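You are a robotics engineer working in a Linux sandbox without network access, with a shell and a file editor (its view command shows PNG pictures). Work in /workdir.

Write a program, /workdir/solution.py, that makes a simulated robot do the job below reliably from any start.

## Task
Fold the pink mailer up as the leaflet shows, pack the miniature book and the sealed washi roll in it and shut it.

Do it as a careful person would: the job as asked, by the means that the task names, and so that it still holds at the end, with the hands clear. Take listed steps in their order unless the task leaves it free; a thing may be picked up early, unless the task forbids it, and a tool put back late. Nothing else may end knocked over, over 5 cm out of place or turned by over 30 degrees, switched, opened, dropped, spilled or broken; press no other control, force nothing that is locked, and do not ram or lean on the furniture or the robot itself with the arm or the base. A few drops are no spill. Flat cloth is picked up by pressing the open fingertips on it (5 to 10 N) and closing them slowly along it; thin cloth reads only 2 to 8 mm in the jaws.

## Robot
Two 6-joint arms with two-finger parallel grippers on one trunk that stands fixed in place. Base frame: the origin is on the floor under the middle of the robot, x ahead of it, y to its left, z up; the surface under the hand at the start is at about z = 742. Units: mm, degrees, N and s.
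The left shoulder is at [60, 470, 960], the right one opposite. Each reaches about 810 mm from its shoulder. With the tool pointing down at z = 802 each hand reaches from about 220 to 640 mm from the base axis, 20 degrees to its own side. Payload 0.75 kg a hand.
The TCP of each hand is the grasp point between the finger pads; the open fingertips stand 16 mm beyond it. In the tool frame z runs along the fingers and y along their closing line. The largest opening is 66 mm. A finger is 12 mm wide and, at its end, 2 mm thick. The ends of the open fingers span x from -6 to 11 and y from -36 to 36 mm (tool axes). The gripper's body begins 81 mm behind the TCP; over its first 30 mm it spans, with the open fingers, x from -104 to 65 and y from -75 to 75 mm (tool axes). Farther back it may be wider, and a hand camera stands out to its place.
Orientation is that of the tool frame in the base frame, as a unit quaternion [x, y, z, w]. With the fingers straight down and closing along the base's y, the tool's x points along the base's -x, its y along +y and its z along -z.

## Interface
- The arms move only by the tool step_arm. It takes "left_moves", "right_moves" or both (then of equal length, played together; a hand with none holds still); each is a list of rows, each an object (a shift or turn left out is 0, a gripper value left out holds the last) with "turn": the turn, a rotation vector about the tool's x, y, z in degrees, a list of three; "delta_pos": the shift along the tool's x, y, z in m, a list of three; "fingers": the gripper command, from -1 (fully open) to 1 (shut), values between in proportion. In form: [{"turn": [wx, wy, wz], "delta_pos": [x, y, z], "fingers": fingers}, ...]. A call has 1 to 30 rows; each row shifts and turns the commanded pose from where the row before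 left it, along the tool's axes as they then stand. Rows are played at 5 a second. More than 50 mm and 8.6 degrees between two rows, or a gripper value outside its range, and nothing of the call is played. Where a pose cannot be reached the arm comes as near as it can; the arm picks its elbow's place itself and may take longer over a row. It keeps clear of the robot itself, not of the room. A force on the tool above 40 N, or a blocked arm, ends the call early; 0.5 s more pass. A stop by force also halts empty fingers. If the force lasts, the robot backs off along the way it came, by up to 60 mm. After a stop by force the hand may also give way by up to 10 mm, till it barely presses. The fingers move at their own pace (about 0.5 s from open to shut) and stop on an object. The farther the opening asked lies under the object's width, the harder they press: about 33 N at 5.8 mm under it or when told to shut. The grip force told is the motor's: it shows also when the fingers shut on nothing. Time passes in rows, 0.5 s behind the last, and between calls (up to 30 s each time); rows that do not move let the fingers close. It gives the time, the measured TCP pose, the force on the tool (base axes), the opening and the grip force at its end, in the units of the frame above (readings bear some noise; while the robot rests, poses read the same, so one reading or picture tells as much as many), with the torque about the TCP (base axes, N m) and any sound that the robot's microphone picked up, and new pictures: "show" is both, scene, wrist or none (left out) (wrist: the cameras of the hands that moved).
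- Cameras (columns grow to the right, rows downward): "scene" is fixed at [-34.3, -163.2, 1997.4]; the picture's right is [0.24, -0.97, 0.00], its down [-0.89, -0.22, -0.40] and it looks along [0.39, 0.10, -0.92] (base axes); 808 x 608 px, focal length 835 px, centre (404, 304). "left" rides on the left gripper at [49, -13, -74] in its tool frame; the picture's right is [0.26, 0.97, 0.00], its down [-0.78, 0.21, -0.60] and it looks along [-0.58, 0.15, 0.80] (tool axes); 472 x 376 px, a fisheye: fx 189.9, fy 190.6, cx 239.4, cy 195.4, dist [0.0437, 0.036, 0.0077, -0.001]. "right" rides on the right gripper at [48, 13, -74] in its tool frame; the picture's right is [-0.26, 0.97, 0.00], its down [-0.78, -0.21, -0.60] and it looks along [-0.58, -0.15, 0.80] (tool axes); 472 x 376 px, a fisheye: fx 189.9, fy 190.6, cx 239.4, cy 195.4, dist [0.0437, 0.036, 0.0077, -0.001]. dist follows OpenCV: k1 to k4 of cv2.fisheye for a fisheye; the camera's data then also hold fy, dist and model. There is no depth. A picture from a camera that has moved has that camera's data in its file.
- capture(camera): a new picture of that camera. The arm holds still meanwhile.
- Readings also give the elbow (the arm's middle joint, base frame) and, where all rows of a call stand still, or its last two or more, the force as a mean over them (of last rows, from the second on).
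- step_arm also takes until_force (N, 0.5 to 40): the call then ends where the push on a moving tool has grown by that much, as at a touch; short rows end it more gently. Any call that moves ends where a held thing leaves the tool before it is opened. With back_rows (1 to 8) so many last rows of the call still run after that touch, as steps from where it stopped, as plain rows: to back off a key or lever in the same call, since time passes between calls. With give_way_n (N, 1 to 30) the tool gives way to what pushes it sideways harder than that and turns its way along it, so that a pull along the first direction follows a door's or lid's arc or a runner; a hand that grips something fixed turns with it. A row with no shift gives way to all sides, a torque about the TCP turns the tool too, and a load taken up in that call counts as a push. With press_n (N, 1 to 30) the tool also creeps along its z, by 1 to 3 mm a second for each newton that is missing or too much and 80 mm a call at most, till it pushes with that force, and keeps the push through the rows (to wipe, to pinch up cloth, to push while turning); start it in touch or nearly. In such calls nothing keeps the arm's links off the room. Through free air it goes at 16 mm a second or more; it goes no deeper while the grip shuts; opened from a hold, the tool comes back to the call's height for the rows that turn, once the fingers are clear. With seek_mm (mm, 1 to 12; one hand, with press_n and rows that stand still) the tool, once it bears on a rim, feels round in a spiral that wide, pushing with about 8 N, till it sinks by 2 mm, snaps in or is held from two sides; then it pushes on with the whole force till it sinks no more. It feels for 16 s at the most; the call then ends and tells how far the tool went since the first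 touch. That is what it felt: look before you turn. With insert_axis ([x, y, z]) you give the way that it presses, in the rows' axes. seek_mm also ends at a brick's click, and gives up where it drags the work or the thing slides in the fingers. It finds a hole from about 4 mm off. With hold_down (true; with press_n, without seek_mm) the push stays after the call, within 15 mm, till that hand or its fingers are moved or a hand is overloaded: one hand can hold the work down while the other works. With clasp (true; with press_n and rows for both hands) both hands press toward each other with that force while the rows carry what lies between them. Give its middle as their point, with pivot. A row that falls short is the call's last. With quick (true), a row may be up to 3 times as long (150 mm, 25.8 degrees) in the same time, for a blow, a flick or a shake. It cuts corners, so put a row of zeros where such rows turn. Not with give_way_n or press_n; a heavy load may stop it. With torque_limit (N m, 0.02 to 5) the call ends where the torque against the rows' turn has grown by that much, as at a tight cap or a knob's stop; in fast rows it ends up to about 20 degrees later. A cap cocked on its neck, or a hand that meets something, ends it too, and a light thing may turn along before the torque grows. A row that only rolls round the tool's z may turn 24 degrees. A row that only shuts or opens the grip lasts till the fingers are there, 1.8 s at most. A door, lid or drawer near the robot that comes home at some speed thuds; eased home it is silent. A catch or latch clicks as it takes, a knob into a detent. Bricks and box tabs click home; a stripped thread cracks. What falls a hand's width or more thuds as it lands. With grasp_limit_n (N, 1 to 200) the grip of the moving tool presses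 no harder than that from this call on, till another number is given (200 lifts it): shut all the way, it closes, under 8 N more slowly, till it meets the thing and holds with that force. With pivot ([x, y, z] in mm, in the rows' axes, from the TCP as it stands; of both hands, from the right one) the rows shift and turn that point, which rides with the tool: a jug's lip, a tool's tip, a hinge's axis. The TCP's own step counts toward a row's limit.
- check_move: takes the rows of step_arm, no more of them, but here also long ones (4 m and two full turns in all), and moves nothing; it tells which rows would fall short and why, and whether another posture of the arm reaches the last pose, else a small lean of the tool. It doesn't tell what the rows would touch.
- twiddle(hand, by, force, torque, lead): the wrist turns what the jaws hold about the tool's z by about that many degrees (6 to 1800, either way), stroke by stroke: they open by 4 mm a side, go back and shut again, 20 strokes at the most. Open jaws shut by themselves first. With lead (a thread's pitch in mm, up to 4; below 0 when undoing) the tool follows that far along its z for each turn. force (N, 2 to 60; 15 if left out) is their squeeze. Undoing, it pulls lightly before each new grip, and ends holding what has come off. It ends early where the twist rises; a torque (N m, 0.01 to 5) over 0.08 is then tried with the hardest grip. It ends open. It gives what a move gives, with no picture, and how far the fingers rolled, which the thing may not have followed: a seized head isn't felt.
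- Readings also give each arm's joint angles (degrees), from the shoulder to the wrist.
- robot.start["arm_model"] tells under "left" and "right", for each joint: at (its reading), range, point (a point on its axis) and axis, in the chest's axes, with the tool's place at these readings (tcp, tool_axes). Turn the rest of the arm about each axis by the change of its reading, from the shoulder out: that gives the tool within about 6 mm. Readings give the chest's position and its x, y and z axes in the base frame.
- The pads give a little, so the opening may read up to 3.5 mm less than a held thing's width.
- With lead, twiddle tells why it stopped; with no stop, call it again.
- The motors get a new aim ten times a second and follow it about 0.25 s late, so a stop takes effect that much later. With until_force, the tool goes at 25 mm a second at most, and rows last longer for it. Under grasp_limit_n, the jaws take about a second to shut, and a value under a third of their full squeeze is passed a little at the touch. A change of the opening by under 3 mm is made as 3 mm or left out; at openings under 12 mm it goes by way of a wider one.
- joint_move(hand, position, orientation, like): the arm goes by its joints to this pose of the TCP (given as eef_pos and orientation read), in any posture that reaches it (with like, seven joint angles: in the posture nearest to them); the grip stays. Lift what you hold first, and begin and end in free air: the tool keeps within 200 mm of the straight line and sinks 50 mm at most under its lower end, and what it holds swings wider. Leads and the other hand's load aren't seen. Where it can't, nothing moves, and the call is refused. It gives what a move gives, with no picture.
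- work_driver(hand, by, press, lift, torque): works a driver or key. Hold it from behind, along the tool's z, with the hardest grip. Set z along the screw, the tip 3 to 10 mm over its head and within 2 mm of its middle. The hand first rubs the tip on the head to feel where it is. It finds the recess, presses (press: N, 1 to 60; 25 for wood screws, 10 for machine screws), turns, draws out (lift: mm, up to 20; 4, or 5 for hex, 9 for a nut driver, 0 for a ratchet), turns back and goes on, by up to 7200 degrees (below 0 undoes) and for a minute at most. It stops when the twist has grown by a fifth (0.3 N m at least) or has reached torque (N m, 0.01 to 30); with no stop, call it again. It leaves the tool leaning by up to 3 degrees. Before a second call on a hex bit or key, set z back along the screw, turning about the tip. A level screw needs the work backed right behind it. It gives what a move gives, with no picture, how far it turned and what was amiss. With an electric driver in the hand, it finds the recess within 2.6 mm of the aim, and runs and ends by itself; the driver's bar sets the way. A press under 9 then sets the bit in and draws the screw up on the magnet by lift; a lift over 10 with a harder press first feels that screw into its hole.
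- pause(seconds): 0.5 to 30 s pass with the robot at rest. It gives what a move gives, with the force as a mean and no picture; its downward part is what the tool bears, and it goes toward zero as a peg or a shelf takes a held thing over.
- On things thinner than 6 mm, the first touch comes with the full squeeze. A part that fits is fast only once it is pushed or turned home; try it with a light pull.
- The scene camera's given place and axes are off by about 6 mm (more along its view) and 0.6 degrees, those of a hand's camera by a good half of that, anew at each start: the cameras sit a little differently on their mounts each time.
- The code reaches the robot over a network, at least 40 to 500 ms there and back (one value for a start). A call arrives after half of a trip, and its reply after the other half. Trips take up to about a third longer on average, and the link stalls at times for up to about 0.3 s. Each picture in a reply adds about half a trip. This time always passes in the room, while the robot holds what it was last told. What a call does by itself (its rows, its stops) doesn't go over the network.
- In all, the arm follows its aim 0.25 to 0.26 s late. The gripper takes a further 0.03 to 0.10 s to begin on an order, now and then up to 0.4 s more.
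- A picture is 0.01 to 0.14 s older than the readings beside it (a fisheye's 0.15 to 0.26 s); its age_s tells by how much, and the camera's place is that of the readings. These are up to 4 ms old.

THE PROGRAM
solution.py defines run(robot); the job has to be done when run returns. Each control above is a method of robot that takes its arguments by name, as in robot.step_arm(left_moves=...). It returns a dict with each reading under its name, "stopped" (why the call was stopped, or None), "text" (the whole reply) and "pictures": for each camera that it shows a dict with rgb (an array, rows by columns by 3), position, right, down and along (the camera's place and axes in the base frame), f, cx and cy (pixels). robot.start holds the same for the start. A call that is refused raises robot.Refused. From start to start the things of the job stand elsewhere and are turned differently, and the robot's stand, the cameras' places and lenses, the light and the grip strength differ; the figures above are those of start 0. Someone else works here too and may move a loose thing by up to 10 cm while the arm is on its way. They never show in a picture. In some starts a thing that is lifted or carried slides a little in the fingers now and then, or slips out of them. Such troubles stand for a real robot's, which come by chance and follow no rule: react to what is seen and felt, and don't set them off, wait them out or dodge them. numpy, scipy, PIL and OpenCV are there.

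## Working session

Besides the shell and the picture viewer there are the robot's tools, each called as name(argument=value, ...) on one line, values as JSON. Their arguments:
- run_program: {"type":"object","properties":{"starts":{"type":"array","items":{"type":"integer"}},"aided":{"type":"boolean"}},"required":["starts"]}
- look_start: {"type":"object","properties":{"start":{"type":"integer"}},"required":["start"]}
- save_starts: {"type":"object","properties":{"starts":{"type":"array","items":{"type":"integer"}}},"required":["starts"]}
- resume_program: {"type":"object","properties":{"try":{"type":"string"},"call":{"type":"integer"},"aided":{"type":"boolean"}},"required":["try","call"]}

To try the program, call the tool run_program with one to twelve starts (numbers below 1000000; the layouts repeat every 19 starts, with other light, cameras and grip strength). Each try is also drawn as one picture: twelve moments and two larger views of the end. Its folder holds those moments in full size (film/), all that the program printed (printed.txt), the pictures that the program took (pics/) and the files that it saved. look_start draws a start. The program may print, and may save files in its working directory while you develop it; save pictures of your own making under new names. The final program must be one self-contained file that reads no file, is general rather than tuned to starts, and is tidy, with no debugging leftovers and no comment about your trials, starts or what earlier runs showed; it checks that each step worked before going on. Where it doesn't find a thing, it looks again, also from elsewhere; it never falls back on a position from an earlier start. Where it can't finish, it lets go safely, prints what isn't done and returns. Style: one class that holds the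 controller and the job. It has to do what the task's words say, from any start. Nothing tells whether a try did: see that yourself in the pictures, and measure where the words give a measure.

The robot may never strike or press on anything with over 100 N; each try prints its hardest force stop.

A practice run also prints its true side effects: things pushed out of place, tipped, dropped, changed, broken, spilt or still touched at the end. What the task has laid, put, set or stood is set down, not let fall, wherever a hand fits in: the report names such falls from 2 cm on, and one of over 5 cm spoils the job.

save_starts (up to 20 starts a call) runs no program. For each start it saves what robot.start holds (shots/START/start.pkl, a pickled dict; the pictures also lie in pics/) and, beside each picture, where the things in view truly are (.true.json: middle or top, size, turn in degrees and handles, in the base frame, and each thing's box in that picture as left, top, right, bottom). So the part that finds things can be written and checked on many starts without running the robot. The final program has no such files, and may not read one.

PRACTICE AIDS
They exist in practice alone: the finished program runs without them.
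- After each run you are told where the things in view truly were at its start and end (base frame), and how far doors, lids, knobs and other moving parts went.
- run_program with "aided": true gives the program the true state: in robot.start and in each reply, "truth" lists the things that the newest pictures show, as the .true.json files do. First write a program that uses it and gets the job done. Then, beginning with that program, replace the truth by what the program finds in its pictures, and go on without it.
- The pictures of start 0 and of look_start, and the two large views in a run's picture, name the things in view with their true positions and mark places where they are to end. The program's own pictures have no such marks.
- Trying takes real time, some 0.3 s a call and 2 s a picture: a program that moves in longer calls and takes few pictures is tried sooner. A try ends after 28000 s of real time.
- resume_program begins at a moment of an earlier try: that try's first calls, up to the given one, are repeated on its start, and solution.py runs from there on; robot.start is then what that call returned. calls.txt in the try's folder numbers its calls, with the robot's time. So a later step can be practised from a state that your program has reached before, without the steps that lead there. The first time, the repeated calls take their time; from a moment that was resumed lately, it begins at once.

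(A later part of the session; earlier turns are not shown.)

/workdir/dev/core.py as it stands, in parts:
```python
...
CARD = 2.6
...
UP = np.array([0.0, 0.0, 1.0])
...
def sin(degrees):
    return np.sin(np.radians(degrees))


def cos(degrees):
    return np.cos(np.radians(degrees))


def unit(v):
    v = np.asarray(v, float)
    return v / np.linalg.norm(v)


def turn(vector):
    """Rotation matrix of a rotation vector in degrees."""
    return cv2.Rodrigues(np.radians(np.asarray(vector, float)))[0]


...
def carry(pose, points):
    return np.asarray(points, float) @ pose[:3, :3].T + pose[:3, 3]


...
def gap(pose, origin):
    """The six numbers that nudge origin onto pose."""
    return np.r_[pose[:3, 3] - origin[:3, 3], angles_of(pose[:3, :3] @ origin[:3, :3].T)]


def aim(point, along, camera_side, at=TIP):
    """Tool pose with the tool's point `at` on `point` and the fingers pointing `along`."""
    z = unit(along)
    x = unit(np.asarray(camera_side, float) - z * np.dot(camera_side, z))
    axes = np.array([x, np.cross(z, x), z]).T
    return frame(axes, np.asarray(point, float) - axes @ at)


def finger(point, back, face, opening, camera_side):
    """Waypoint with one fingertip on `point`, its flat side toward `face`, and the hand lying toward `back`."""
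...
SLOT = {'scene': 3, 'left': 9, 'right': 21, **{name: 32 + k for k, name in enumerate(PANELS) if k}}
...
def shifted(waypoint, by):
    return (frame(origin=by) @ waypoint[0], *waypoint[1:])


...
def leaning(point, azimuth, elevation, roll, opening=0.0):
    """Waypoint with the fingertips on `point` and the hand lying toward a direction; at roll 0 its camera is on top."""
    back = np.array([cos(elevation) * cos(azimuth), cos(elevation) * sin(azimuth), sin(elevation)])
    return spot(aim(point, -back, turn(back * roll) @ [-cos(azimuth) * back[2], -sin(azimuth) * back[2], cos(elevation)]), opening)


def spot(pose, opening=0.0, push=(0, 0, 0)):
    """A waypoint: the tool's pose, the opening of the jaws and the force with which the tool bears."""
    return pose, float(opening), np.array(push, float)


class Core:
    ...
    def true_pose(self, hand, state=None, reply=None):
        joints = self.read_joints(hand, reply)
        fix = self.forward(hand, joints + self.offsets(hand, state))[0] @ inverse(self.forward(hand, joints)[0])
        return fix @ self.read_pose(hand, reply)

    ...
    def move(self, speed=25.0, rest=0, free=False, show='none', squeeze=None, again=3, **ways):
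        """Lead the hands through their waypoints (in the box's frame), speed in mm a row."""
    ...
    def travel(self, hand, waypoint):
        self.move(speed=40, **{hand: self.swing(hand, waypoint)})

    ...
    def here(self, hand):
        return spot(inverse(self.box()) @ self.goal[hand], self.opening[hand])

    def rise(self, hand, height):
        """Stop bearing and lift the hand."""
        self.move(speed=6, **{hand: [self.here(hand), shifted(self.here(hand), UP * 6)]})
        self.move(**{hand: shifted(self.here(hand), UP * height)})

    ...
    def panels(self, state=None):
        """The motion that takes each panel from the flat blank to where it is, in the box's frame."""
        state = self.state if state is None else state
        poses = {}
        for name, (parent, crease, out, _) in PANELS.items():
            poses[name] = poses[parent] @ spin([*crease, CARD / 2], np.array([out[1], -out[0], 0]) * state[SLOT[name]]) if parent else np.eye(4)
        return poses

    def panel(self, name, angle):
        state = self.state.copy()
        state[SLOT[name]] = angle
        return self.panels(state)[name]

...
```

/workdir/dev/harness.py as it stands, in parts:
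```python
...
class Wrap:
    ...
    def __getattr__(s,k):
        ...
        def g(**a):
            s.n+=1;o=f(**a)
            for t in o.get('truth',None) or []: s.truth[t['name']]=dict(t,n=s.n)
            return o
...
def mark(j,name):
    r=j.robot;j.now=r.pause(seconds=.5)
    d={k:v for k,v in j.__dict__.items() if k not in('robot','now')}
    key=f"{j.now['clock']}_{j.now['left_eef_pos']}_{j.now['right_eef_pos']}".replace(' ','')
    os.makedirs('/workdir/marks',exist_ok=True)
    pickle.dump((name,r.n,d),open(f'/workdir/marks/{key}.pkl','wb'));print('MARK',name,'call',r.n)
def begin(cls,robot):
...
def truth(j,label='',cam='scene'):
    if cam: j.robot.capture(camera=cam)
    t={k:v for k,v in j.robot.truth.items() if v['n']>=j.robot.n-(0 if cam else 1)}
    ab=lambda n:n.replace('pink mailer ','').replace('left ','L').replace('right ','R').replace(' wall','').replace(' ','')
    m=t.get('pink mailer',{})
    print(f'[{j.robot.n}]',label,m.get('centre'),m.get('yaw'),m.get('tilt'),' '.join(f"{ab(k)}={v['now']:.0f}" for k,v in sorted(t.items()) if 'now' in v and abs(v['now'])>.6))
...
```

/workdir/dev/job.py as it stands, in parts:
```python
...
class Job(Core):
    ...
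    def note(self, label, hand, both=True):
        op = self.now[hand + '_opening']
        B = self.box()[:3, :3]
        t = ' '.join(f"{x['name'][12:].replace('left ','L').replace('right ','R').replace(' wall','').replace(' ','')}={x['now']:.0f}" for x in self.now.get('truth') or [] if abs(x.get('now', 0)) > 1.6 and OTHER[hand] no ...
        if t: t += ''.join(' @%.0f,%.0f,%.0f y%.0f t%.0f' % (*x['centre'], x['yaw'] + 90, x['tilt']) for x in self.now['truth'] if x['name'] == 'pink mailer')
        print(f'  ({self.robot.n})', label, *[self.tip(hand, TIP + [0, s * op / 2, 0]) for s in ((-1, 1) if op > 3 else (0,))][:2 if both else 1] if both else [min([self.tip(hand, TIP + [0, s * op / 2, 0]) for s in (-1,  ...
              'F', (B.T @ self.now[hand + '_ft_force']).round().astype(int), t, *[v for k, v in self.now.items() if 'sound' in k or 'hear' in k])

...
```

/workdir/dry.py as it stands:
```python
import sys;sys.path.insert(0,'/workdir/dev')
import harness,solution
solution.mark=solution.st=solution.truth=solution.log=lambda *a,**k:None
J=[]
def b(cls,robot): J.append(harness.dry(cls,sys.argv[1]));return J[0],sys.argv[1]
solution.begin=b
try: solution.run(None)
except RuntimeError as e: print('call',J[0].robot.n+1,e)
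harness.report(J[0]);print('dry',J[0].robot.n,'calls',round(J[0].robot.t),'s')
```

resume_program(try="runs/041_start10", call=228, aided=true)

```text
start 10: the program ran to its end; ended at 497 s after 18 calls; force stops 0; side effects: mailer is still touched; picture: runs/045_start10/film.png
truly, at the start (base frame, mm): pink mailer middle [316.0, 61.0, 743.0], turned -92.0 degrees; miniature book middle [476.0, -193.0, 751.0], turned 166.0 degrees; pink mailer inside top [320.0, 61.0, 745.0], turned -92.0 degrees; sealed washi roll middle [553.0, 236.0, 750.0], turned -68.0 degrees; pink mailer left inner wall middle [322.0, 244.0, 743.0], turned to 0.0 degrees (shut 90.0, open 0.0); pink mailer left wall top middle [321.0, 212.0, 743.0], turned to 0.0 degrees (shut 90.0, open 0.0); pink mailer left back ear middle [402.0, 167.0, 743.0], turned to 0.0 degrees (shut 90.0, open 0.0); pink mailer left outer wall middle [320.0, 179.0, 743.0], turned to -0.0 degrees (shut 90.0, open 0.0); folded blue t-shirt middle [369.0, 420.0, 773.0], turned -89.0 degrees; pink mailer left lid wing middle [485.0, 154.0, 743.0], turned to 0.0 degrees (shut 90.0, open 0.0); pink mailer left front ear middle [238.0, 172.0, 743.0], turned to -0.0 degrees (shut 90.0, open 0.0); folded blue t-shirt middle [379.0, 424.0, 752.0], turned -91.0 degrees; pink mailer right wall top middle [311.0, -90.0, 743.0], turned to 0.0 degrees (shut 90.0, open 0.0); pink mailer right inner wall middle [310.0, -122.0, 743.0], turned to 0.0 degrees (shut 90.0, open 0.0); pink mailer right outer wall middle [312.0, -57.0, 743.0], turned to -0.0 degrees (shut 90.0, open 0.0); pink mailer right back ear middle [395.0, -50.0, 743.0], turned to 0.0 degrees (shut 90.0, open 0.0)
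truly, at the end (base frame, mm): pink mailer middle [363.0, -71.0, 743.0], turned -87.0 degrees; miniature book middle [274.0, -433.0, 749.0], turned -180.0 degrees; pink mailer inside top [367.0, -71.0, 745.0], turned -87.0 degrees; sealed washi roll middle [553.0, 236.0, 750.0], turned -68.0 degrees; pink mailer left outer wall middle [357.0, 47.0, 744.0], turned to 0.0 degrees (shut 90.0, open 0.0); pink mailer left front ear middle [296.0, 33.0, 771.0], turned to -13.7 degrees (shut 90.0, open 0.0); pink mailer right wall top middle [370.0, -200.0, 789.0], turned to 51.9 degrees (shut 90.0, open 0.0); pink mailer right inner wall middle [369.0, -178.0, 811.0], turned to 41.7 degrees (shut 90.0, open 0.0); pink mailer front wall middle [307.0, -74.0, 773.0], turned to 85.2 degrees (shut 90.0, open 0.0); pink mailer left wall top middle [355.0, 80.0, 744.0], turned to -0.2 degrees (shut 90.0, open 0.0); pink mailer left back ear middle [421.0, 39.0, 771.0], turned to -18.9 degrees (shut 90.0, open 0.0); pink mailer right lid wing middle [430.0, -166.0, 855.0], turned to 1.3 degrees (shut 90.0, open 0.0); pink mailer back wall middle [419.0, -68.0, 773.0], turned to 86.1 degrees (shut 90.0, open 0.0); pink mailer right outer wall middle [369.0, -180.0, 765.0], turned to 45.4 degrees (shut 90.0, open 0.0); pink mailer left inner wall middle [354.0, 111.0, 749.0], turned to 11.9 degrees (shut 90.0, open 0.0); pink mailer right front ear middle [335.0, -158.0, 774.0], turned to 89.1 degrees (shut 90.0, open 0.0)
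truly, parts that move: pink mailer left inner wall turns from 90 (shut) to 0 (open) degrees: 0 at the start, 0 to 11.9 on the way, 11.9 at the end; pink mailer left wall top turns from 90 (shut) to 0 (open) degrees: 0 at the start, -0.2 to 0 on the way, -0.2 at the end; pink mailer left back ear turns from 90 (shut) to 0 (open) degrees: 0 at the start, -18.9 to 0 on the way, -18.9 at the end; pink mailer left outer wall turns from 90 (shut) to 0 (open) degrees: -0 at the start, -0 to -0 on the way, 0 at the end; pink mailer left lid wing turns from 90 (shut) to 0 (open) degrees: 0 at the start, 0 to 0.3 on the way, 0.3 at the end; pink mailer left front ear turns from 90 (shut) to 0 (open) degrees: -0 at the start, -13.7 to -0 on the way, -13.7 at the end; pink mailer right wall top turns from 90 (shut) to 0 (open) degrees: 0 at the start, 0 to 94.7 on the way, 51.9 at the end; pink mailer right inner wall turns from 90 (shut) to 0 (open) degrees: 0 at the start, 0 to 77.5 on the way, 41.7 at the end
RESUME risen 0.3
left [1.0, -0.6, 23.2] [  0.   0. -18.]
[-0.4 -1.2  1.1 -0.1 -0.1 -0.3]
[-0.7 -0.   0.5 -0.2 -0.  -0. ]
[ 0.3 -0.9  1.2 -0.   0.  -0.3]
MARK low call 234
  (235) (60, 3, 40) [   0.  -121.9   67.2] [  -0.6 -121.2   66.7] op 0.0 F [-1 -1 -4] Rinner=38 Router=61 Rbackear=93 Rfrontear=93 front=85 back=86 @363,-71,743 y3 t0
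  (236) (76, 6, 42) [   0.  -101.3   73.9] [ -1.1 -99.7  72.1] op 0.0 F [-1 -2 -3] Rinner=38 Router=80 Rfrontear=93 Rbackear=93 front=85 back=86 @363,-71,743 y3 t0
  (237) (90, 10, 45) [  0.  -82.   74.3] [ -0.1 -81.4  72.6] op 0.0 F [-4 -7  6] Rwalltop=11 Rinner=53 Router=91 Rbackear=99 Rfrontear=96 front=85 back=86 @363,-71,743 y3 t0
  (238) (90, 20, 50) [  0.  -79.1  72.5] [ -3.6 -72.6  69.5] op 0.0 F [-1 -2  6] Rwalltop=14 Rinner=78 Router=91 Rfrontear=98 Rbackear=101 front=85 back=86 @363,-71,743 y3 t0
  (239) (90, 35, 50) [  0.  -76.3  69.8] [ -4.9 -68.8  67.6] op 0.0 F [-3 -4 13] Rwalltop=20 Rinner=76 Router=91 Rfrontear=98 Rbackear=101 front=85 back=86 @363,-71,743 y3 t0
  (240) (90, 55, 50) [  0.  -74.3  67.5] [ -4.9 -66.   65.5] op 0.0 F [ 1 -1 16] Rwalltop=47 Rinner=61 Router=91 Rfrontear=96 Rbackear=99 front=85 back=86 @363,-71,743 y3 t0
  (241) (90, 75, 45) [  0.  -73.3  65.3] [ -4.9 -67.   61.5] op 0.0 F [ 1  1 18] Rwalltop=91 Rinner=38 Router=87 Rfrontear=89 Rbackear=89 front=85 back=86 @363,-71,743 y3 t0
  (242) (90, 92, 40) [  0.  -73.1  63.3] [ -4.9 -66.8  61.1] op 0.0 F [ 2  2 24] Rwalltop=92 Rinner=34 Router=88 Rfrontear=89 Rbackear=89 front=85 back=86 @363,-71,743 y3 t0
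MARK peak call 243
  (245) off [   0.6 -160.3   96.4] op 0.0 F [ 3  1 -5] Rwalltop=52 Rinner=42 front=85 back=86 Router=45 Rbackear=89 @363,-71,743 y3 t0
MARK topped call 246
```

```bash
cd /workdir
cat > solution.py <<'E'
import sys; sys.path.insert(0,'/workdir/dev')
from job import *
from harness import *
def run(robot):
    j,at=begin(Job,robot)
    h='right';side=-1;inward=V;far='left'
    parts=[SLOT[f'{h} {p}'] for p in('outer','top','inner')]
    def inner(angles,reach,off,u):
        state=j.state.copy();state[parts]=angles
        return carry(j.panels(state)[h+' inner'],[u,side*(154.1+reach),CARD/2-off])
    def prod(angles,H=0,D=0,off=3):
        a=(*angles[:2],min(angles[2],180-angles[0]-angles[1]))
        return spot(*leaning(inner(a,5,off,24),90*side,27,-90*side)[:2],inward*H-UP*D)
    if at=='low':
        hold=j.here(far)
        j.move(speed=8,rest=1,free=True,right=prod((44,0,40),off=14))
        for a,H,D in(((60,3,40),1,0),((76,6,42),2,1),((90,10,45),4,3),((90,35,50),8,12),((90,75,45),8,20),((90,92,40),7,23)):
            j.move(speed=5,rest=1,show='wrist',right=prod(a,H,D),left=spot(*hold[:2],-UP*18-inward*max(0,H-D/4-3)));j.note(f'{a}',h)
        j.move(speed=5,rest=1,right=prod((90,92,40),4,20))
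        mark(j,'peak');at='peak'
    if at=='peak':
        def sweep(i,off=2,f=0): return spot(*leaning(inner((90,90,i),42,off,-11),-90*side,50,-90*side)[:2],-inward*f)
        j.rise(far,45)
        j.move(speed=12,free=True,rest=1,left=sweep(34,24));print(gap(j.true_pose(far),j.goal[far]))
        j.move(speed=12,free=True,rest=1,left=sweep(34,14));print(gap(j.true_pose(far),j.goal[far]))
        for i,f in((50,1),(70,2),(84,2),(90,3),(92,6)):
            j.move(speed=4,rest=1,show='wrist',left=sweep(i,2,f));j.note('sweep','left',False);truth(j)
            print([k for k in j.now if k[:5] not in('left_','right')])
        j.move(speed=4,rest=1,left=sweep(70,10));truth(j)
        mark(j,'swept')
E
python3 dry.py low | grep -v '^  ('
```

```text
[-0.  0. -0. -0. -0.  0.]
[-0.  0. -0. -0. -0. -0.]
['stopped', 'text', 'clock', 'pictures']
['stopped', 'text', 'clock', 'pictures']
['stopped', 'text', 'clock', 'pictures']
['stopped', 'text', 'clock', 'pictures']
['stopped', 'text', 'clock', 'pictures']
call hands lowL lowR xmin reachL reachR j5L j5R j6L j6R
CARD 240r:right wing=6 241r:right wing=5 242r:right wing=5 243r:right wing=5 244r:right wing=5 245r:right wing=5 246r:right wing=5 247r:right wing=5 247l:front=8 248l:front=7 248r:right wing=5 249l:front=7 249r:right wing=5 250l:front=7 250r:right wing=5 251l:front=7 251r:right wing=5 252l:front=7 252r:right wing=5
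dry 252 calls 25 s
```

resume_program(try="runs/045_start10", call=234, aided=true)

```text
start 10: the program ran to its end; ended at 509 s after 26 calls; force stops 0; side effects: mailer right inner is still touched; mailer right roll is still touched; picture: runs/046_start10/film.png
truly, at the start (base frame, mm): pink mailer middle [316.0, 61.0, 743.0], turned -92.0 degrees; miniature book middle [476.0, -193.0, 751.0], turned 166.0 degrees; pink mailer inside top [320.0, 61.0, 745.0], turned -92.0 degrees; sealed washi roll middle [553.0, 236.0, 750.0], turned -68.0 degrees; pink mailer left inner wall middle [322.0, 244.0, 743.0], turned to 0.0 degrees (shut 90.0, open 0.0); pink mailer left wall top middle [321.0, 212.0, 743.0], turned to 0.0 degrees (shut 90.0, open 0.0); pink mailer left back ear middle [402.0, 167.0, 743.0], turned to 0.0 degrees (shut 90.0, open 0.0); pink mailer left outer wall middle [320.0, 179.0, 743.0], turned to -0.0 degrees (shut 90.0, open 0.0); folded blue t-shirt middle [369.0, 420.0, 773.0], turned -89.0 degrees; pink mailer left lid wing middle [485.0, 154.0, 743.0], turned to 0.0 degrees (shut 90.0, open 0.0); pink mailer left front ear middle [238.0, 172.0, 743.0], turned to -0.0 degrees (shut 90.0, open 0.0); folded blue t-shirt middle [379.0, 424.0, 752.0], turned -91.0 degrees; pink mailer right wall top middle [311.0, -90.0, 743.0], turned to 0.0 degrees (shut 90.0, open 0.0); pink mailer right inner wall middle [310.0, -122.0, 743.0], turned to 0.0 degrees (shut 90.0, open 0.0); pink mailer right outer wall middle [312.0, -57.0, 743.0], turned to -0.0 degrees (shut 90.0, open 0.0); pink mailer right back ear middle [395.0, -50.0, 743.0], turned to 0.0 degrees (shut 90.0, open 0.0)
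truly, at the end (base frame, mm): pink mailer middle [363.0, -77.0, 743.0], turned -84.0 degrees; miniature book middle [274.0, -433.0, 749.0], turned -180.0 degrees; pink mailer inside top [367.0, -76.0, 745.0], turned -84.0 degrees; sealed washi roll middle [553.0, 236.0, 750.0], turned -68.0 degrees; pink mailer right wall top middle [372.0, -161.0, 802.0], turned to 93.9 degrees (shut 90.0, open 0.0); pink mailer right inner wall middle [370.0, -140.0, 779.0], turned to 48.5 degrees (shut 90.0, open 0.0); pink mailer right back ear middle [404.0, -158.0, 774.0], turned to 89.6 degrees (shut 90.0, open 0.0); pink mailer right outer wall middle [372.0, -165.0, 773.0], turned to 89.9 degrees (shut 90.0, open 0.0); pink mailer right front ear middle [339.0, -165.0, 774.0], turned to 89.5 degrees (shut 90.0, open 0.0); pink mailer front wall middle [307.0, -82.0, 773.0], turned to 85.2 degrees (shut 90.0, open 0.0); pink mailer right lid wing middle [437.0, -168.0, 855.0], turned to 1.3 degrees (shut 90.0, open 0.0); pink mailer back wall middle [419.0, -71.0, 773.0], turned to 85.2 degrees (shut 90.0, open 0.0); pink mailer lid middle [427.0, -70.0, 854.0], turned to -1.2 degrees (shut 90.0, open 0.0); pink mailer left front ear middle [291.0, 25.0, 771.0], turned to -13.7 degrees (shut 90.0, open 0.0); pink mailer tuck flap middle [436.0, -69.0, 932.0], turned to 0.0 degrees (shut 90.0, open 0.0); pink mailer left outer wall middle [351.0, 41.0, 744.0], turned to 0.0 degrees (shut 90.0, open 0.0)
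truly, parts that move: pink mailer left inner wall turns from 90 (shut) to 0 (open) degrees: 0 at the start, 0 to 11.9 on the way, 11.9 at the end; pink mailer left wall top turns from 90 (shut) to 0 (open) degrees: 0 at the start, -0.2 to 0 on the way, -0.2 at the end; pink mailer left back ear turns from 90 (shut) to 0 (open) degrees: 0 at the start, -18.9 to 0 on the way, -18.9 at the end; pink mailer left outer wall turns from 90 (shut) to 0 (open) degrees: -0 at the start, -0 to -0 on the way, 0 at the end; pink mailer left lid wing turns from 90 (shut) to 0 (open) degrees: 0 at the start, 0 to 0.3 on the way, 0.3 at the end; pink mailer left front ear turns from 90 (shut) to 0 (open) degrees: -0 at the start, -13.7 to -0 on the way, -13.7 at the end; pink mailer right wall top turns from 90 (shut) to 0 (open) degrees: 0 at the start, 0 to 94.9 on the way, 93.9 at the end; pink mailer right inner wall turns from 90 (shut) to 0 (open) degrees: 0 at the start, 0 to 67 on the way, 48.5 at the end
p 0.0 F [-1 -6 11] Rwalltop=37 Rinner=61 Rbackear=114 Router=91 Rfrontear=106 front=85 back=86 @364,-71,743 y3 t0
  (240) (90, 75, 45) [ 21.7 -69.6  61.5] op 0.0 F [ 2 -1 16] Rwalltop=92 Rbackear=94 Rinner=38 Router=91 Rfrontear=95 front=85 back=86 @364,-71,743 y3 t0
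  (241) (90, 92, 40) [ 21.9 -69.6  61.4] op 0.0 F [ 2 -2 23] Rwalltop=92 Rbackear=94 Rinner=38 Router=91 Rfrontear=95 front=85 back=86 @364,-71,743 y3 t0
MARK peak call 243
[-0.8  0.8  0.5  0.1 -0.1 -0.4]
[-0.7  0.7 -0.5  0.2 -0.  -0. ]
  (248) sweep [-13.  -53.2  29.9] F [-3  7  2] front=85 back=86 Lfrontear=-14 @364,-71,743 y3 t0
[249]  [364.0, -71.0, 743.0] -87.0 0 back=86 front=85 Lfrontear=-14 Rbackear=90 Rfrontear=90 Rinner=42 Rlidwing=1 Router=88 Rwalltop=94
['stopped', 'text', 'clock', "left joints allow a turn about the tool's z of", 'chest position', 'chest axes', 'truth', 'pictures']
  (250) sweep [-12.  -64.5  23.3] F [-4  8  2] front=85 back=86 Lfrontear=-14 @364,-71,744 y3 t0
[251]  [364.0, -71.0, 744.0] -87.0 0 back=86 front=85 Lbackear=-19 Rbackear=90 Rfrontear=90 Rinner=60 Rlidwing=1 Router=89 Rwalltop=95
['stopped', 'text', 'clock', "left joints allow a turn about the tool's z of", 'chest position', 'chest axes', 'truth', 'pictures']
  (252) sweep [ -0.2 -69.   20.3] F [-5 16  6] front=85 back=86 Lbackear=-19 @363,-71,744 y4 t0
[253]  [363.0, -71.0, 744.0] -86.0 0 back=86 front=85 Lbackear=-19 Rbackear=90 Rfrontear=90 Rinner=67 Rlidwing=1 Router=89 Rwalltop=95
['stopped', 'text', 'clock', "left joints allow a turn about the tool's z of", 'chest position', 'chest axes', 'truth', 'pictures']
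  (254) sweep [  2.1 -73.2  20.7] F [-6 18  7] front=85 back=85 Lbackear=-19 @363,-75,743 y5 t0
[255]  [363.0, -75.0, 743.0] -85.0 0 back=85 front=85 Lbackear=-19 lid=-1 Rbackear=89 Rfrontear=89 Rinner=67 Rlidwing=1 Router=89 Rwalltop=95
['stopped', 'text', 'clock', "left joints allow a turn about the tool's z of", 'chest position', 'chest axes', 'truth', 'pictures']
  (256) sweep [  2.8 -75.2  22.4] F [-5 21  6] front=85 back=85 Lbackear=-19 @363,-77,743 y6 t0
[257]  [363.0, -77.0, 743.0] -84.0 0 back=85 front=85 Lbackear=-19 lid=-1 Rbackear=89 Rfrontear=89 Rinner=67 Rlidwing=1 Router=89 Rwalltop=95
['stopped', 'text', 'clock', "left joints allow a turn about the tool's z of", 'chest position', 'chest axes', 'truth', 'pictures']
[259]  [363.0, -77.0, 743.0] -84.0 0 back=85 front=85 Lfrontear=-14 lid=-1 Rbackear=90 Rfrontear=89 Rinner=67 Rlidwing=1 Router=89 Rwalltop=95
MARK swept call 260
```

```bash
cd /workdir
cat > solution.py <<'E'
import sys; sys.path.insert(0,'/workdir/dev')
from job import *
from harness import *
def run(robot):
    j,at=begin(Job,robot)
    h='right';side=-1;inward=V;far='left'
    parts=[SLOT[f'{h} {p}'] for p in('outer','top','inner')]
    def inner(angles,reach,off,u=-6):
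        state=j.state.copy();state[parts]=angles
        return carry(j.panels(state)[h+' inner'],[u,side*(154.1+reach),CARD/2-off])
    down=unit(UP-U*.1)
    def prod(angles,reach,N=0,T=0,off=2):
        p=inner(angles,reach,off);s=sum(angles)
        yaw=turn(-UP*np.interp(angles[0],[45,80],[20,0]))
        op=max(44 if reach<30 else 0,89.5-side*p[1])
        return spot(*finger(p,down,yaw@-inward,op,yaw@U)[:2],N*(inward*sin(s)+UP*cos(s))+T*(UP*sin(s)-inward*cos(s)))
    if at=='topped':
        j.travel(h,shifted(prod((45,52,42),6,off=14),UP*50))
        j.move(speed=8,rest=1,free=True,right=prod((45,52,42),6,off=14))
        mark(j,'over');at='over'
    if at=='over':
        for a,r,N,T in(((55,52,44),6,3,1),((72,52,46),6,4,2),((90,52,48),6,4,2.5),((90,56,48),22,2,2),((90,60,50),37,1,0),((90,68,65),37,1,0),((90,70,85),37,2,0)):
            j.move(speed=5,rest=1,show='wrist',right=prod(a,r,N,T));j.note(f'{a}',h)
        for op in(13,9,5):
            j.move(speed=2,rest=3,squeeze=200,show='wrist',right=spot(aim([-6,side*(89.5-max(op,9)/2),28],-down,U),op));j.note(f'op{op}',h)
            print([k for k in j.now if k[:5] not in('left_','right')][4:-4])
        mark(j,'pinch')
        j.move(speed=2,rest=3,show='wrist',right=spot(j.here(h)[0],36));j.note('open',h)
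E
python3 dry.py topped | grep -v '^  ('
```

```text
[]
[]
[]
call hands lowL lowR xmin reachL reachR j5L j5R j6L j6R
CARD 
dry 259 calls 25 s
```

resume_program(try="runs/045_start10", call=246, aided=true)

```text
start 10: the program crashed; ended at 526 s after 13 calls; force stops 0; side effects: mailer is still touched; mailer right side is still touched; mailer right inner is still touched; picture: runs/047_start10/film.png
truly, at the start (base frame, mm): pink mailer middle [316.0, 61.0, 743.0], turned -92.0 degrees; miniature book middle [476.0, -193.0, 751.0], turned 166.0 degrees; pink mailer inside top [320.0, 61.0, 745.0], turned -92.0 degrees; sealed washi roll middle [553.0, 236.0, 750.0], turned -68.0 degrees; pink mailer left inner wall middle [322.0, 244.0, 743.0], turned to 0.0 degrees (shut 90.0, open 0.0); pink mailer left wall top middle [321.0, 212.0, 743.0], turned to 0.0 degrees (shut 90.0, open 0.0); pink mailer left back ear middle [402.0, 167.0, 743.0], turned to 0.0 degrees (shut 90.0, open 0.0); pink mailer left outer wall middle [320.0, 179.0, 743.0], turned to -0.0 degrees (shut 90.0, open 0.0); folded blue t-shirt middle [369.0, 420.0, 773.0], turned -89.0 degrees; pink mailer left lid wing middle [485.0, 154.0, 743.0], turned to 0.0 degrees (shut 90.0, open 0.0); pink mailer left front ear middle [238.0, 172.0, 743.0], turned to -0.0 degrees (shut 90.0, open 0.0); folded blue t-shirt middle [379.0, 424.0, 752.0], turned -91.0 degrees; pink mailer right wall top middle [311.0, -90.0, 743.0], turned to 0.0 degrees (shut 90.0, open 0.0); pink mailer right inner wall middle [310.0, -122.0, 743.0], turned to 0.0 degrees (shut 90.0, open 0.0); pink mailer right outer wall middle [312.0, -57.0, 743.0], turned to -0.0 degrees (shut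 90.0, open 0.0); pink mailer right back ear middle [395.0, -50.0, 743.0], turned to 0.0 degrees (shut 90.0, open 0.0)
truly, at the end (base frame, mm): pink mailer middle [364.0, -71.0, 743.0], turned -87.0 degrees; miniature book middle [274.0, -433.0, 749.0], turned -180.0 degrees; pink mailer inside top [368.0, -70.0, 745.0], turned -87.0 degrees; sealed washi roll middle [553.0, 236.0, 750.0], turned -68.0 degrees; pink mailer right inner wall middle [368.0, -152.0, 776.0], turned to 110.2 degrees (shut 90.0, open 0.0); pink mailer right outer wall middle [369.0, -159.0, 773.0], turned to 90.1 degrees (shut 90.0, open 0.0); pink mailer right wall top middle [369.0, -155.0, 804.0], turned to 69.9 degrees (shut 90.0, open 0.0); pink mailer right front ear middle [336.0, -157.0, 774.0], turned to 89.6 degrees (shut 90.0, open 0.0); pink mailer right back ear middle [401.0, -154.0, 773.0], turned to 89.6 degrees (shut 90.0, open 0.0); pink mailer left outer wall middle [357.0, 47.0, 744.0], turned to 0.0 degrees (shut 90.0, open 0.0); pink mailer left front ear middle [296.0, 34.0, 771.0], turned to -13.7 degrees (shut 90.0, open 0.0); pink mailer front wall middle [307.0, -74.0, 773.0], turned to 85.1 degrees (shut 90.0, open 0.0); pink mailer left wall top middle [355.0, 80.0, 744.0], turned to -0.2 degrees (shut 90.0, open 0.0); pink mailer left back ear middle [421.0, 40.0, 771.0], turned to -18.9 degrees (shut 90.0, open 0.0); pink mailer right lid wing middle [431.0, -165.0, 855.0], turned to 1.3 degrees (shut 90.0, open 0.0); pink mailer back wall middle [420.0, -67.0, 773.0], turned to 85.8 degrees (shut 90.0, open 0.0)
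truly, parts that move: pink mailer left inner wall turns from 90 (shut) to 0 (open) degrees: 0 at the start, 0 to 11.9 on the way, 11.9 at the end; pink mailer left wall top turns from 90 (shut) to 0 (open) degrees: 0 at the start, -0.2 to 0 on the way, -0.2 at the end; pink mailer left back ear turns from 90 (shut) to 0 (open) degrees: 0 at the start, -18.9 to 0 on the way, -18.9 at the end; pink mailer left outer wall turns from 90 (shut) to 0 (open) degrees: -0 at the start, -0 to -0 on the way, 0 at the end; pink mailer left lid wing turns from 90 (shut) to 0 (open) degrees: 0 at the start, 0 to 0 on the way, 0 at the end; pink mailer left front ear turns from 90 (shut) to 0 (open) degrees: -0 at the start, -13.7 to -0 on the way, -13.7 at the end; pink mailer right wall top turns from 90 (shut) to 0 (open) degrees: 0 at the start, 0 to 94.7 on the way, 69.9 at the end; pink mailer right inner wall turns from 90 (shut) to 0 (open) degrees: 0 at the start, 0 to 110.2 on the way, 110.2 at the end
 Rinner=48 Router=52 Rfrontear=89 front=85 Rbackear=89 back=86 @363,-71,743 y3 t0
  (251) (72, 52, 46) [ -8.8 -93.9  63. ] [ -12.2 -137.2   62.8] op 43.5 F [-3 -3  1] Rwalltop=66 Rinner=47 Router=62 Rfrontear=93 Rbackear=89 front=85 back=86 @363,-71,743 y3 t0
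  (252) (90, 52, 48) [ -7.6 -74.   61.2] [  -7.8 -117.5   61.5] op 43.5 F [-4 -5  3] Rwalltop=66 Rinner=48 Router=76 Rfrontear=117 Rbackear=89 front=89 back=86 @363,-71,743 y3 t0
  (253) (90, 56, 48) [ -7.5 -59.7  58.2] [  -7.8 -103.2   58.4] op 43.5 F [-3 -5  4] Rinner=48 Rwalltop=65 Router=78 Rfrontear=119 Rbackear=89 front=89 back=86 @363,-71,743 y3 t0
  (254) (90, 60, 50) [ -6.  -49.1  49.8] [ -6.3 -92.8  50.2] op 43.7 F [-2 -4  2] Rwalltop=61 Rinner=56 Router=88 Rfrontear=93 Rbackear=89 front=85 back=86 @363,-71,743 y3 t0
  (255) (90, 68, 65) [ -4.4 -54.7  36. ] [ -4.9 -91.7  36.3] op 37.0 F [2 1 2] Rinner=60 Rwalltop=77 Router=88 Rfrontear=93 Rbackear=92 front=85 back=86 @363,-71,743 y3 t0
  (256) (90, 70, 85) [ -4.4 -66.9  26.6] [ -4.6 -92.9  26.9] op 26.0 F [-1 -1  2] Rinner=69 Router=89 Rwalltop=89 Rfrontear=89 Rbackear=89 front=85 back=86 @363,-71,743 y3 t0
  (257) op13 [ -4.2 -75.4  27.6] [ -4.2 -90.1  27.6] op 14.7 F [ 1  1 -2] Rinner=97 Router=90 Rwalltop=73 Rfrontear=90 Rbackear=90 front=85 back=86 @363,-71,743 y3 t0
[]
STOPPED stopped in row 3 (right hand): the held thing left the tool; the commanded pose is now the measured one
STOPPED stopped in row 4 (right hand): the held thing left the tool; the commanded pose is now the measured one
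Traceback (most recent call last):
  File "solution.py", line 25, in run
    j.move(speed=2,rest=3,squeeze=200,show='wrist',right=spot(aim([-6,side*(89.5-max(op,9)/2),28],-down,U),op));j.note(f'op{op}',h)
    ~~~~~~^^^^^^^^^^^^^^^^^^^^^^^^^^^^^^^^^^^^^^^^^^^^^^^^^^^^^^^^^^^^^^^^^^^^^^^^^^^^^^^^^^^^^^^^^^^^^^^^^^^^^
  File "/workdir/dev/core.py", line 313, in move
    self.recover(ways)
    ~~~~~~~~~~~~^^^^^^
  File "/workdir/dev/core.py", line 348, in recover
    self.move(speed=3, again=0, **holders)
    ~~~~~~~~~^^^^^^^^^^^^^^^^^^^^^^^^^^^^^
  File "/workdir/dev/core.py", line 317, in move
    raise RuntimeError(trouble)
RuntimeError: stopped in row 4 (right hand): the held thing left the tool; the commanded pose is now the measured one
```

```bash
cd /workdir && head -4 runs/047_start10/printed.txt | cut -c1-200; python3 - <<'E'
s=open('dev/harness.py').read()
s=s.replace("            for t in o.get('truth',None) or []","""            for l in o.get('text','').split('\\n'):
                if any(w in l for w in('click','sound','heard','thud')): print(f'  <{s.n}>',l[:200])
            for t in o.get('truth',None) or []""")
open('dev/harness.py','w').write(s)
s=open('dev/core.py').read()
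s=s.replace("self.move(speed=3, again=0, **holders)","self.move(speed=3, **holders)")
open('dev/core.py','w').write(s)
E
grep -n MARK runs/047_start10/printed.txt
```

```text
RESUME topped 0.1
MARK over call 249
  (250) (55, 52, 44) [  -7.  -112.3   59.2] [ -17.5 -154.5   58.1] op 43.5 F [-3 -4  1] Rwalltop=68 Rinner=48 Router=52 Rfrontear=89 front=85 Rbackear=89 back=86 @363,-71,743 y3 t0
  (251) (72, 52, 46) [ -8.8 -93.9  63. ] [ -12.2 -137.2   62.8] op 43.5 F [-3 -3  1] Rwalltop=66 Rinner=47 Router=62 Rfrontear=93 Rbackear=89 front=85 back=86 @363,-71,743 y3 t0
2:MARK over call 249
```

resume_program(try="runs/047_start10", call=249, aided=true)

```text
start 10: the program crashed; ended at 521 s after 8 calls; force stops 1, the hardest at 49 N; side effects: mailer is still touched; mailer right side is still touched; mailer right inner is still touched; picture: runs/048_start10/film.png
truly, at the start (base frame, mm): pink mailer middle [316.0, 61.0, 743.0], turned -92.0 degrees; miniature book middle [476.0, -193.0, 751.0], turned 166.0 degrees; pink mailer inside top [320.0, 61.0, 745.0], turned -92.0 degrees; sealed washi roll middle [553.0, 236.0, 750.0], turned -68.0 degrees; pink mailer left inner wall middle [322.0, 244.0, 743.0], turned to 0.0 degrees (shut 90.0, open 0.0); pink mailer left wall top middle [321.0, 212.0, 743.0], turned to 0.0 degrees (shut 90.0, open 0.0); pink mailer left back ear middle [402.0, 167.0, 743.0], turned to 0.0 degrees (shut 90.0, open 0.0); pink mailer left outer wall middle [320.0, 179.0, 743.0], turned to -0.0 degrees (shut 90.0, open 0.0); folded blue t-shirt middle [369.0, 420.0, 773.0], turned -89.0 degrees; pink mailer left lid wing middle [485.0, 154.0, 743.0], turned to 0.0 degrees (shut 90.0, open 0.0); pink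 mailer left front ear middle [238.0, 172.0, 743.0], turned to -0.0 degrees (shut 90.0, open 0.0); folded blue t-shirt middle [379.0, 424.0, 752.0], turned -91.0 degrees; pink mailer right wall top middle [311.0, -90.0, 743.0], turned to 0.0 degrees (shut 90.0, open 0.0); pink mailer right inner wall middle [310.0, -122.0, 743.0], turned to 0.0 degrees (shut 90.0, open 0.0); pink mailer right outer wall middle [312.0, -57.0, 743.0], turned to -0.0 degrees (shut 90.0, open 0.0); pink mailer right back ear middle [395.0, -50.0, 743.0], turned to 0.0 degrees (shut 90.0, open 0.0)
truly, at the end (base frame, mm): pink mailer middle [363.0, -71.0, 743.0], turned -87.0 degrees; miniature book middle [274.0, -433.0, 749.0], turned -180.0 degrees; pink mailer inside top [367.0, -71.0, 745.0], turned -87.0 degrees; sealed washi roll middle [553.0, 236.0, 750.0], turned -68.0 degrees; pink mailer right inner wall middle [366.0, -130.0, 794.0], turned to 86.1 degrees (shut 90.0, open 0.0); pink mailer right wall top middle [368.0, -157.0, 805.0], turned to 32.9 degrees (shut 90.0, open 0.0); pink mailer right outer wall middle [368.0, -159.0, 773.0], turned to 90.3 degrees (shut 90.0, open 0.0); pink mailer right front ear middle [333.0, -144.0, 771.0], turned to 125.5 degrees (shut 90.0, open 0.0); pink mailer right back ear middle [400.0, -153.0, 773.0], turned to 92.6 degrees (shut 90.0, open 0.0); pink mailer left outer wall middle [357.0, 46.0, 744.0], turned to 0.1 degrees (shut 90.0, open 0.0); pink mailer left front ear middle [299.0, 33.0, 772.0], turned to -13.7 degrees (shut 90.0, open 0.0); pink mailer front wall middle [310.0, -74.0, 773.0], turned to 91.8 degrees (shut 90.0, open 0.0); pink mailer left wall top middle [356.0, 79.0, 744.0], turned to -0.2 degrees (shut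 90.0, open 0.0); pink mailer right lid wing middle [430.0, -167.0, 855.0], turned to 1.3 degrees (shut 90.0, open 0.0); pink mailer left back ear middle [421.0, 39.0, 771.0], turned to -18.9 degrees (shut 90.0, open 0.0); pink mailer back wall middle [419.0, -69.0, 773.0], turned to 85.6 degrees (shut 90.0, open 0.0)
truly, parts that move: pink mailer left inner wall turns from 90 (shut) to 0 (open) degrees: 0 at the start, 0 to 11.9 on the way, 11.9 at the end; pink mailer left wall top turns from 90 (shut) to 0 (open) degrees: 0 at the start, -0.2 to 0 on the way, -0.2 at the end; pink mailer left back ear turns from 90 (shut) to 0 (open) degrees: 0 at the start, -18.9 to 0 on the way, -18.9 at the end; pink mailer left outer wall turns from 90 (shut) to 0 (open) degrees: -0 at the start, -0 to 0.1 on the way, 0.1 at the end; pink mailer left lid wing turns from 90 (shut) to 0 (open) degrees: 0 at the start, 0 to 0 on the way, 0 at the end; pink mailer left front ear turns from 90 (shut) to 0 (open) degrees: -0 at the start, -13.7 to -0 on the way, -13.7 at the end; pink mailer right wall top turns from 90 (shut) to 0 (open) degrees: 0 at the start, 0 to 67.9 on the way, 32.9 at the end; pink mailer right inner wall turns from 90 (shut) to 0 (open) degrees: 0 at the start, 0 to 88.3 on the way, 86.1 at the end
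RESUME over 0.2
  (250) (55, 52, 44) [  -7.1 -112.4   59.4] [ -17.6 -154.6   58.3] op 43.5 F [-3 -4  2] Rwalltop=68 Rinner=48 Router=52 Rfrontear=89 front=85 Rbackear=89 back=86 @363,-71,743 y3 t0
  (251) (72, 52, 46) [ -9.1 -93.6  63.2] [ -12.5 -136.9   62.9] op 43.5 F [-3 -4  2] Rwalltop=66 Rinner=47 Router=62 Rfrontear=93 Rbackear=89 front=85 back=86 @363,-71,743 y3 t0
  (252) (90, 52, 48) [ -7.6 -74.6  61.4] [  -7.5 -118.1   61.7] op 43.5 F [-4 -5  4] Rwalltop=66 Rinner=48 Router=75 Rfrontear=115 Rbackear=89 front=88 back=86 @363,-71,743 y3 t0
  (253) (90, 56, 48) [ -7.5 -59.5  58.1] [  -7.7 -103.    58.5] op 43.5 F [-3 -5  3] Rinner=48 Rwalltop=65 Router=78 Rfrontear=120 Rbackear=89 front=90 back=86 @363,-71,743 y3 t0
  (254) (90, 60, 50) [ -4.1 -50.1  52.7] [ -4.4 -94.4  53.1] op 44.3 F [-7 -9  9] Rinner=64 Rwalltop=51 Router=86 Rfrontear=129 Rbackear=89 front=92 back=86 @363,-71,743 y3 t0
  (255) (90, 68, 65) [ -3.5 -50.6  49.6] [ -3.7 -88.8  49.7] op 38.2 F [-6 -8 25] Rwalltop=29 Rinner=88 Router=91 Rfrontear=129 Rbackear=101 front=92 back=86 @363,-71,743 y3 t0
STOPPED stopped in row 4 (right hand): the force on the tool passed its limit at 49 N (the readings are from after the stop); the commanded pose is now the measured one
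Traceback (most recent call last):
  File "solution.py", line 23, in run
    j.move(speed=5,rest=1,show='wrist',right=prod(a,r,N,T));j.note(f'{a}',h)
    ~~~~~~^^^^^^^^^^^^^^^^^^^^^^^^^^^^^^^^^^^^^^^^^^^^^^^^^
  File "/workdir/dev/core.py", line 317, in move
    raise RuntimeError(trouble)
RuntimeError: stopped in row 4 (right hand): the force on the tool passed its limit at 49 N (the readings are from after the stop); the commanded pose is now the measured one
```

```bash
cd /workdir
cat > solution.py <<'E'
import sys; sys.path.insert(0,'/workdir/dev')
from job import *
from harness import *
def run(robot):
    j,at=begin(Job,robot)
    h='right';side=-1;inward=V;far='left'
    def jaws(away,z,op,twist,lean,tilt=0,push=(0,0,0)):
        back=unit(UP-U*np.tan(np.radians(lean))-inward*np.tan(np.radians(tilt)))
        along=unit(U-back*back[0]);square=unit(inward-back*(back@inward)-along*(along@inward))
        face=square*cos(twist)+along*sin(twist)
        return spot(*finger([-face[0]*op/2,side*away,z],back,face,op,along*cos(twist)-square*sin(twist))[:2],push)
    def corner(o,twist,off=0,f=0):
        return jaws(88+59.2*cos(o)+1.3+5.5*sin(twist)+off,1.3+59.2*sin(o)-8,62,twist,27,np.interp(o,[45,90],[8,0]),f*(inward*sin(o)+UP*cos(o)))
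    if at=='topped':
        j.travel(h,shifted(corner(42,88,12),UP*50))
        j.move(speed=8,rest=1,free=True,right=corner(42,88,12))
        mark(j,'over');at='over'
    if at=='over':
        for o,t,f in((55,85,1),(72,78,2),(90,68,3)):
            j.move(speed=5,rest=1,show='wrist',right=corner(o,t,0,f));j.note(f'{o}',h)
        for a in((92.5,52,50,40,24),(89.5,50,44,0,15),(89.5,36,36,0,10),(89.5,28,24,0,8)):
            j.move(speed=5,rest=1,show='wrist',right=jaws(*a,0,inward*2));j.note(f'{a}',h)
        for op in(13,9,5):
            j.move(speed=2,rest=3,squeeze=200,show='wrist',right=jaws(85+op/2 if op<9 else 89.5,28,op,0,8));j.note(f'op{op}',h)
        mark(j,'pinch')
        j.move(speed=2,rest=3,show='wrist',right=spot(j.here(h)[0],36));j.note('open',h)
E
python3 dry.py topped | cut -c1-200
```

```text
  (249) 55 [  27.5 -126.4   70.1] [ -27.5 -128.7   41.8] op 62.0 F [0 0 0] 
  (250) 72 [  27.  -101.6   77.8] [ -27.  -113.    49.6] op 62.0 F [0 0 0] 
  (251) 90 [ 25.6 -71.2  78.6] [-25.6 -94.4  52.5] op 62.0 F [0 0 0] 
  (252) (92.5, 52, 50, 40, 24) [ 14.7 -54.2  65.1] [-14.7 -92.5  52. ] op 50.0 F [0 0 0] 
  (253) (89.5, 50, 44, 0, 15) [ -0.  -45.5  50. ] [ -0.  -89.5  50. ] op 44.0 F [0 0 0] 
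  (254) (89.5, 36, 36, 0, 10) [ -0.  -53.5  36. ] [ -0.  -89.5  36. ] op 36.0 F [0 0 0] 
  (255) (89.5, 28, 24, 0, 8) [ -0.  -65.5  28. ] [ -0.  -89.5  28. ] op 24.0 F [0 0 0] 
  (256) op13 [ -0.  -76.5  28. ] [ -0.  -89.5  28. ] op 13.0 F [0 0 0] 
  (257) op9 [ -0.  -80.5  28. ] [ -0.  -89.5  28. ] op 9.0 F [0 0 0] 
  (258) op5 [ -0.  -82.5  28. ] [ -0.  -87.5  28. ] op 5.0 F [0 0 0] 
  (259) open [ -0. -67.  28.] [  -0. -103.   28.] op 36.0 F [0 0 0] 
call hands lowL lowR xmin reachL reachR j5L j5R j6L j6R
CARD 247r:tuck=-1
dry 259 calls 27 s
```

```bash
cd /workdir && python3 - <<'E'
s=open('solution.py').read()
s=s.replace("j.travel(h,shifted(corner(42,88,12),UP*50))","j.move(right=shifted(j.here(h),-inward*50));j.travel(h,shifted(corner(42,88,12),UP*40-inward*70))")
open('solution.py','w').write(s)
E
python3 dry.py topped | grep -v '^  ('
```

```text
call hands lowL lowR xmin reachL reachR j5L j5R j6L j6R
CARD 
dry 260 calls 29 s
```

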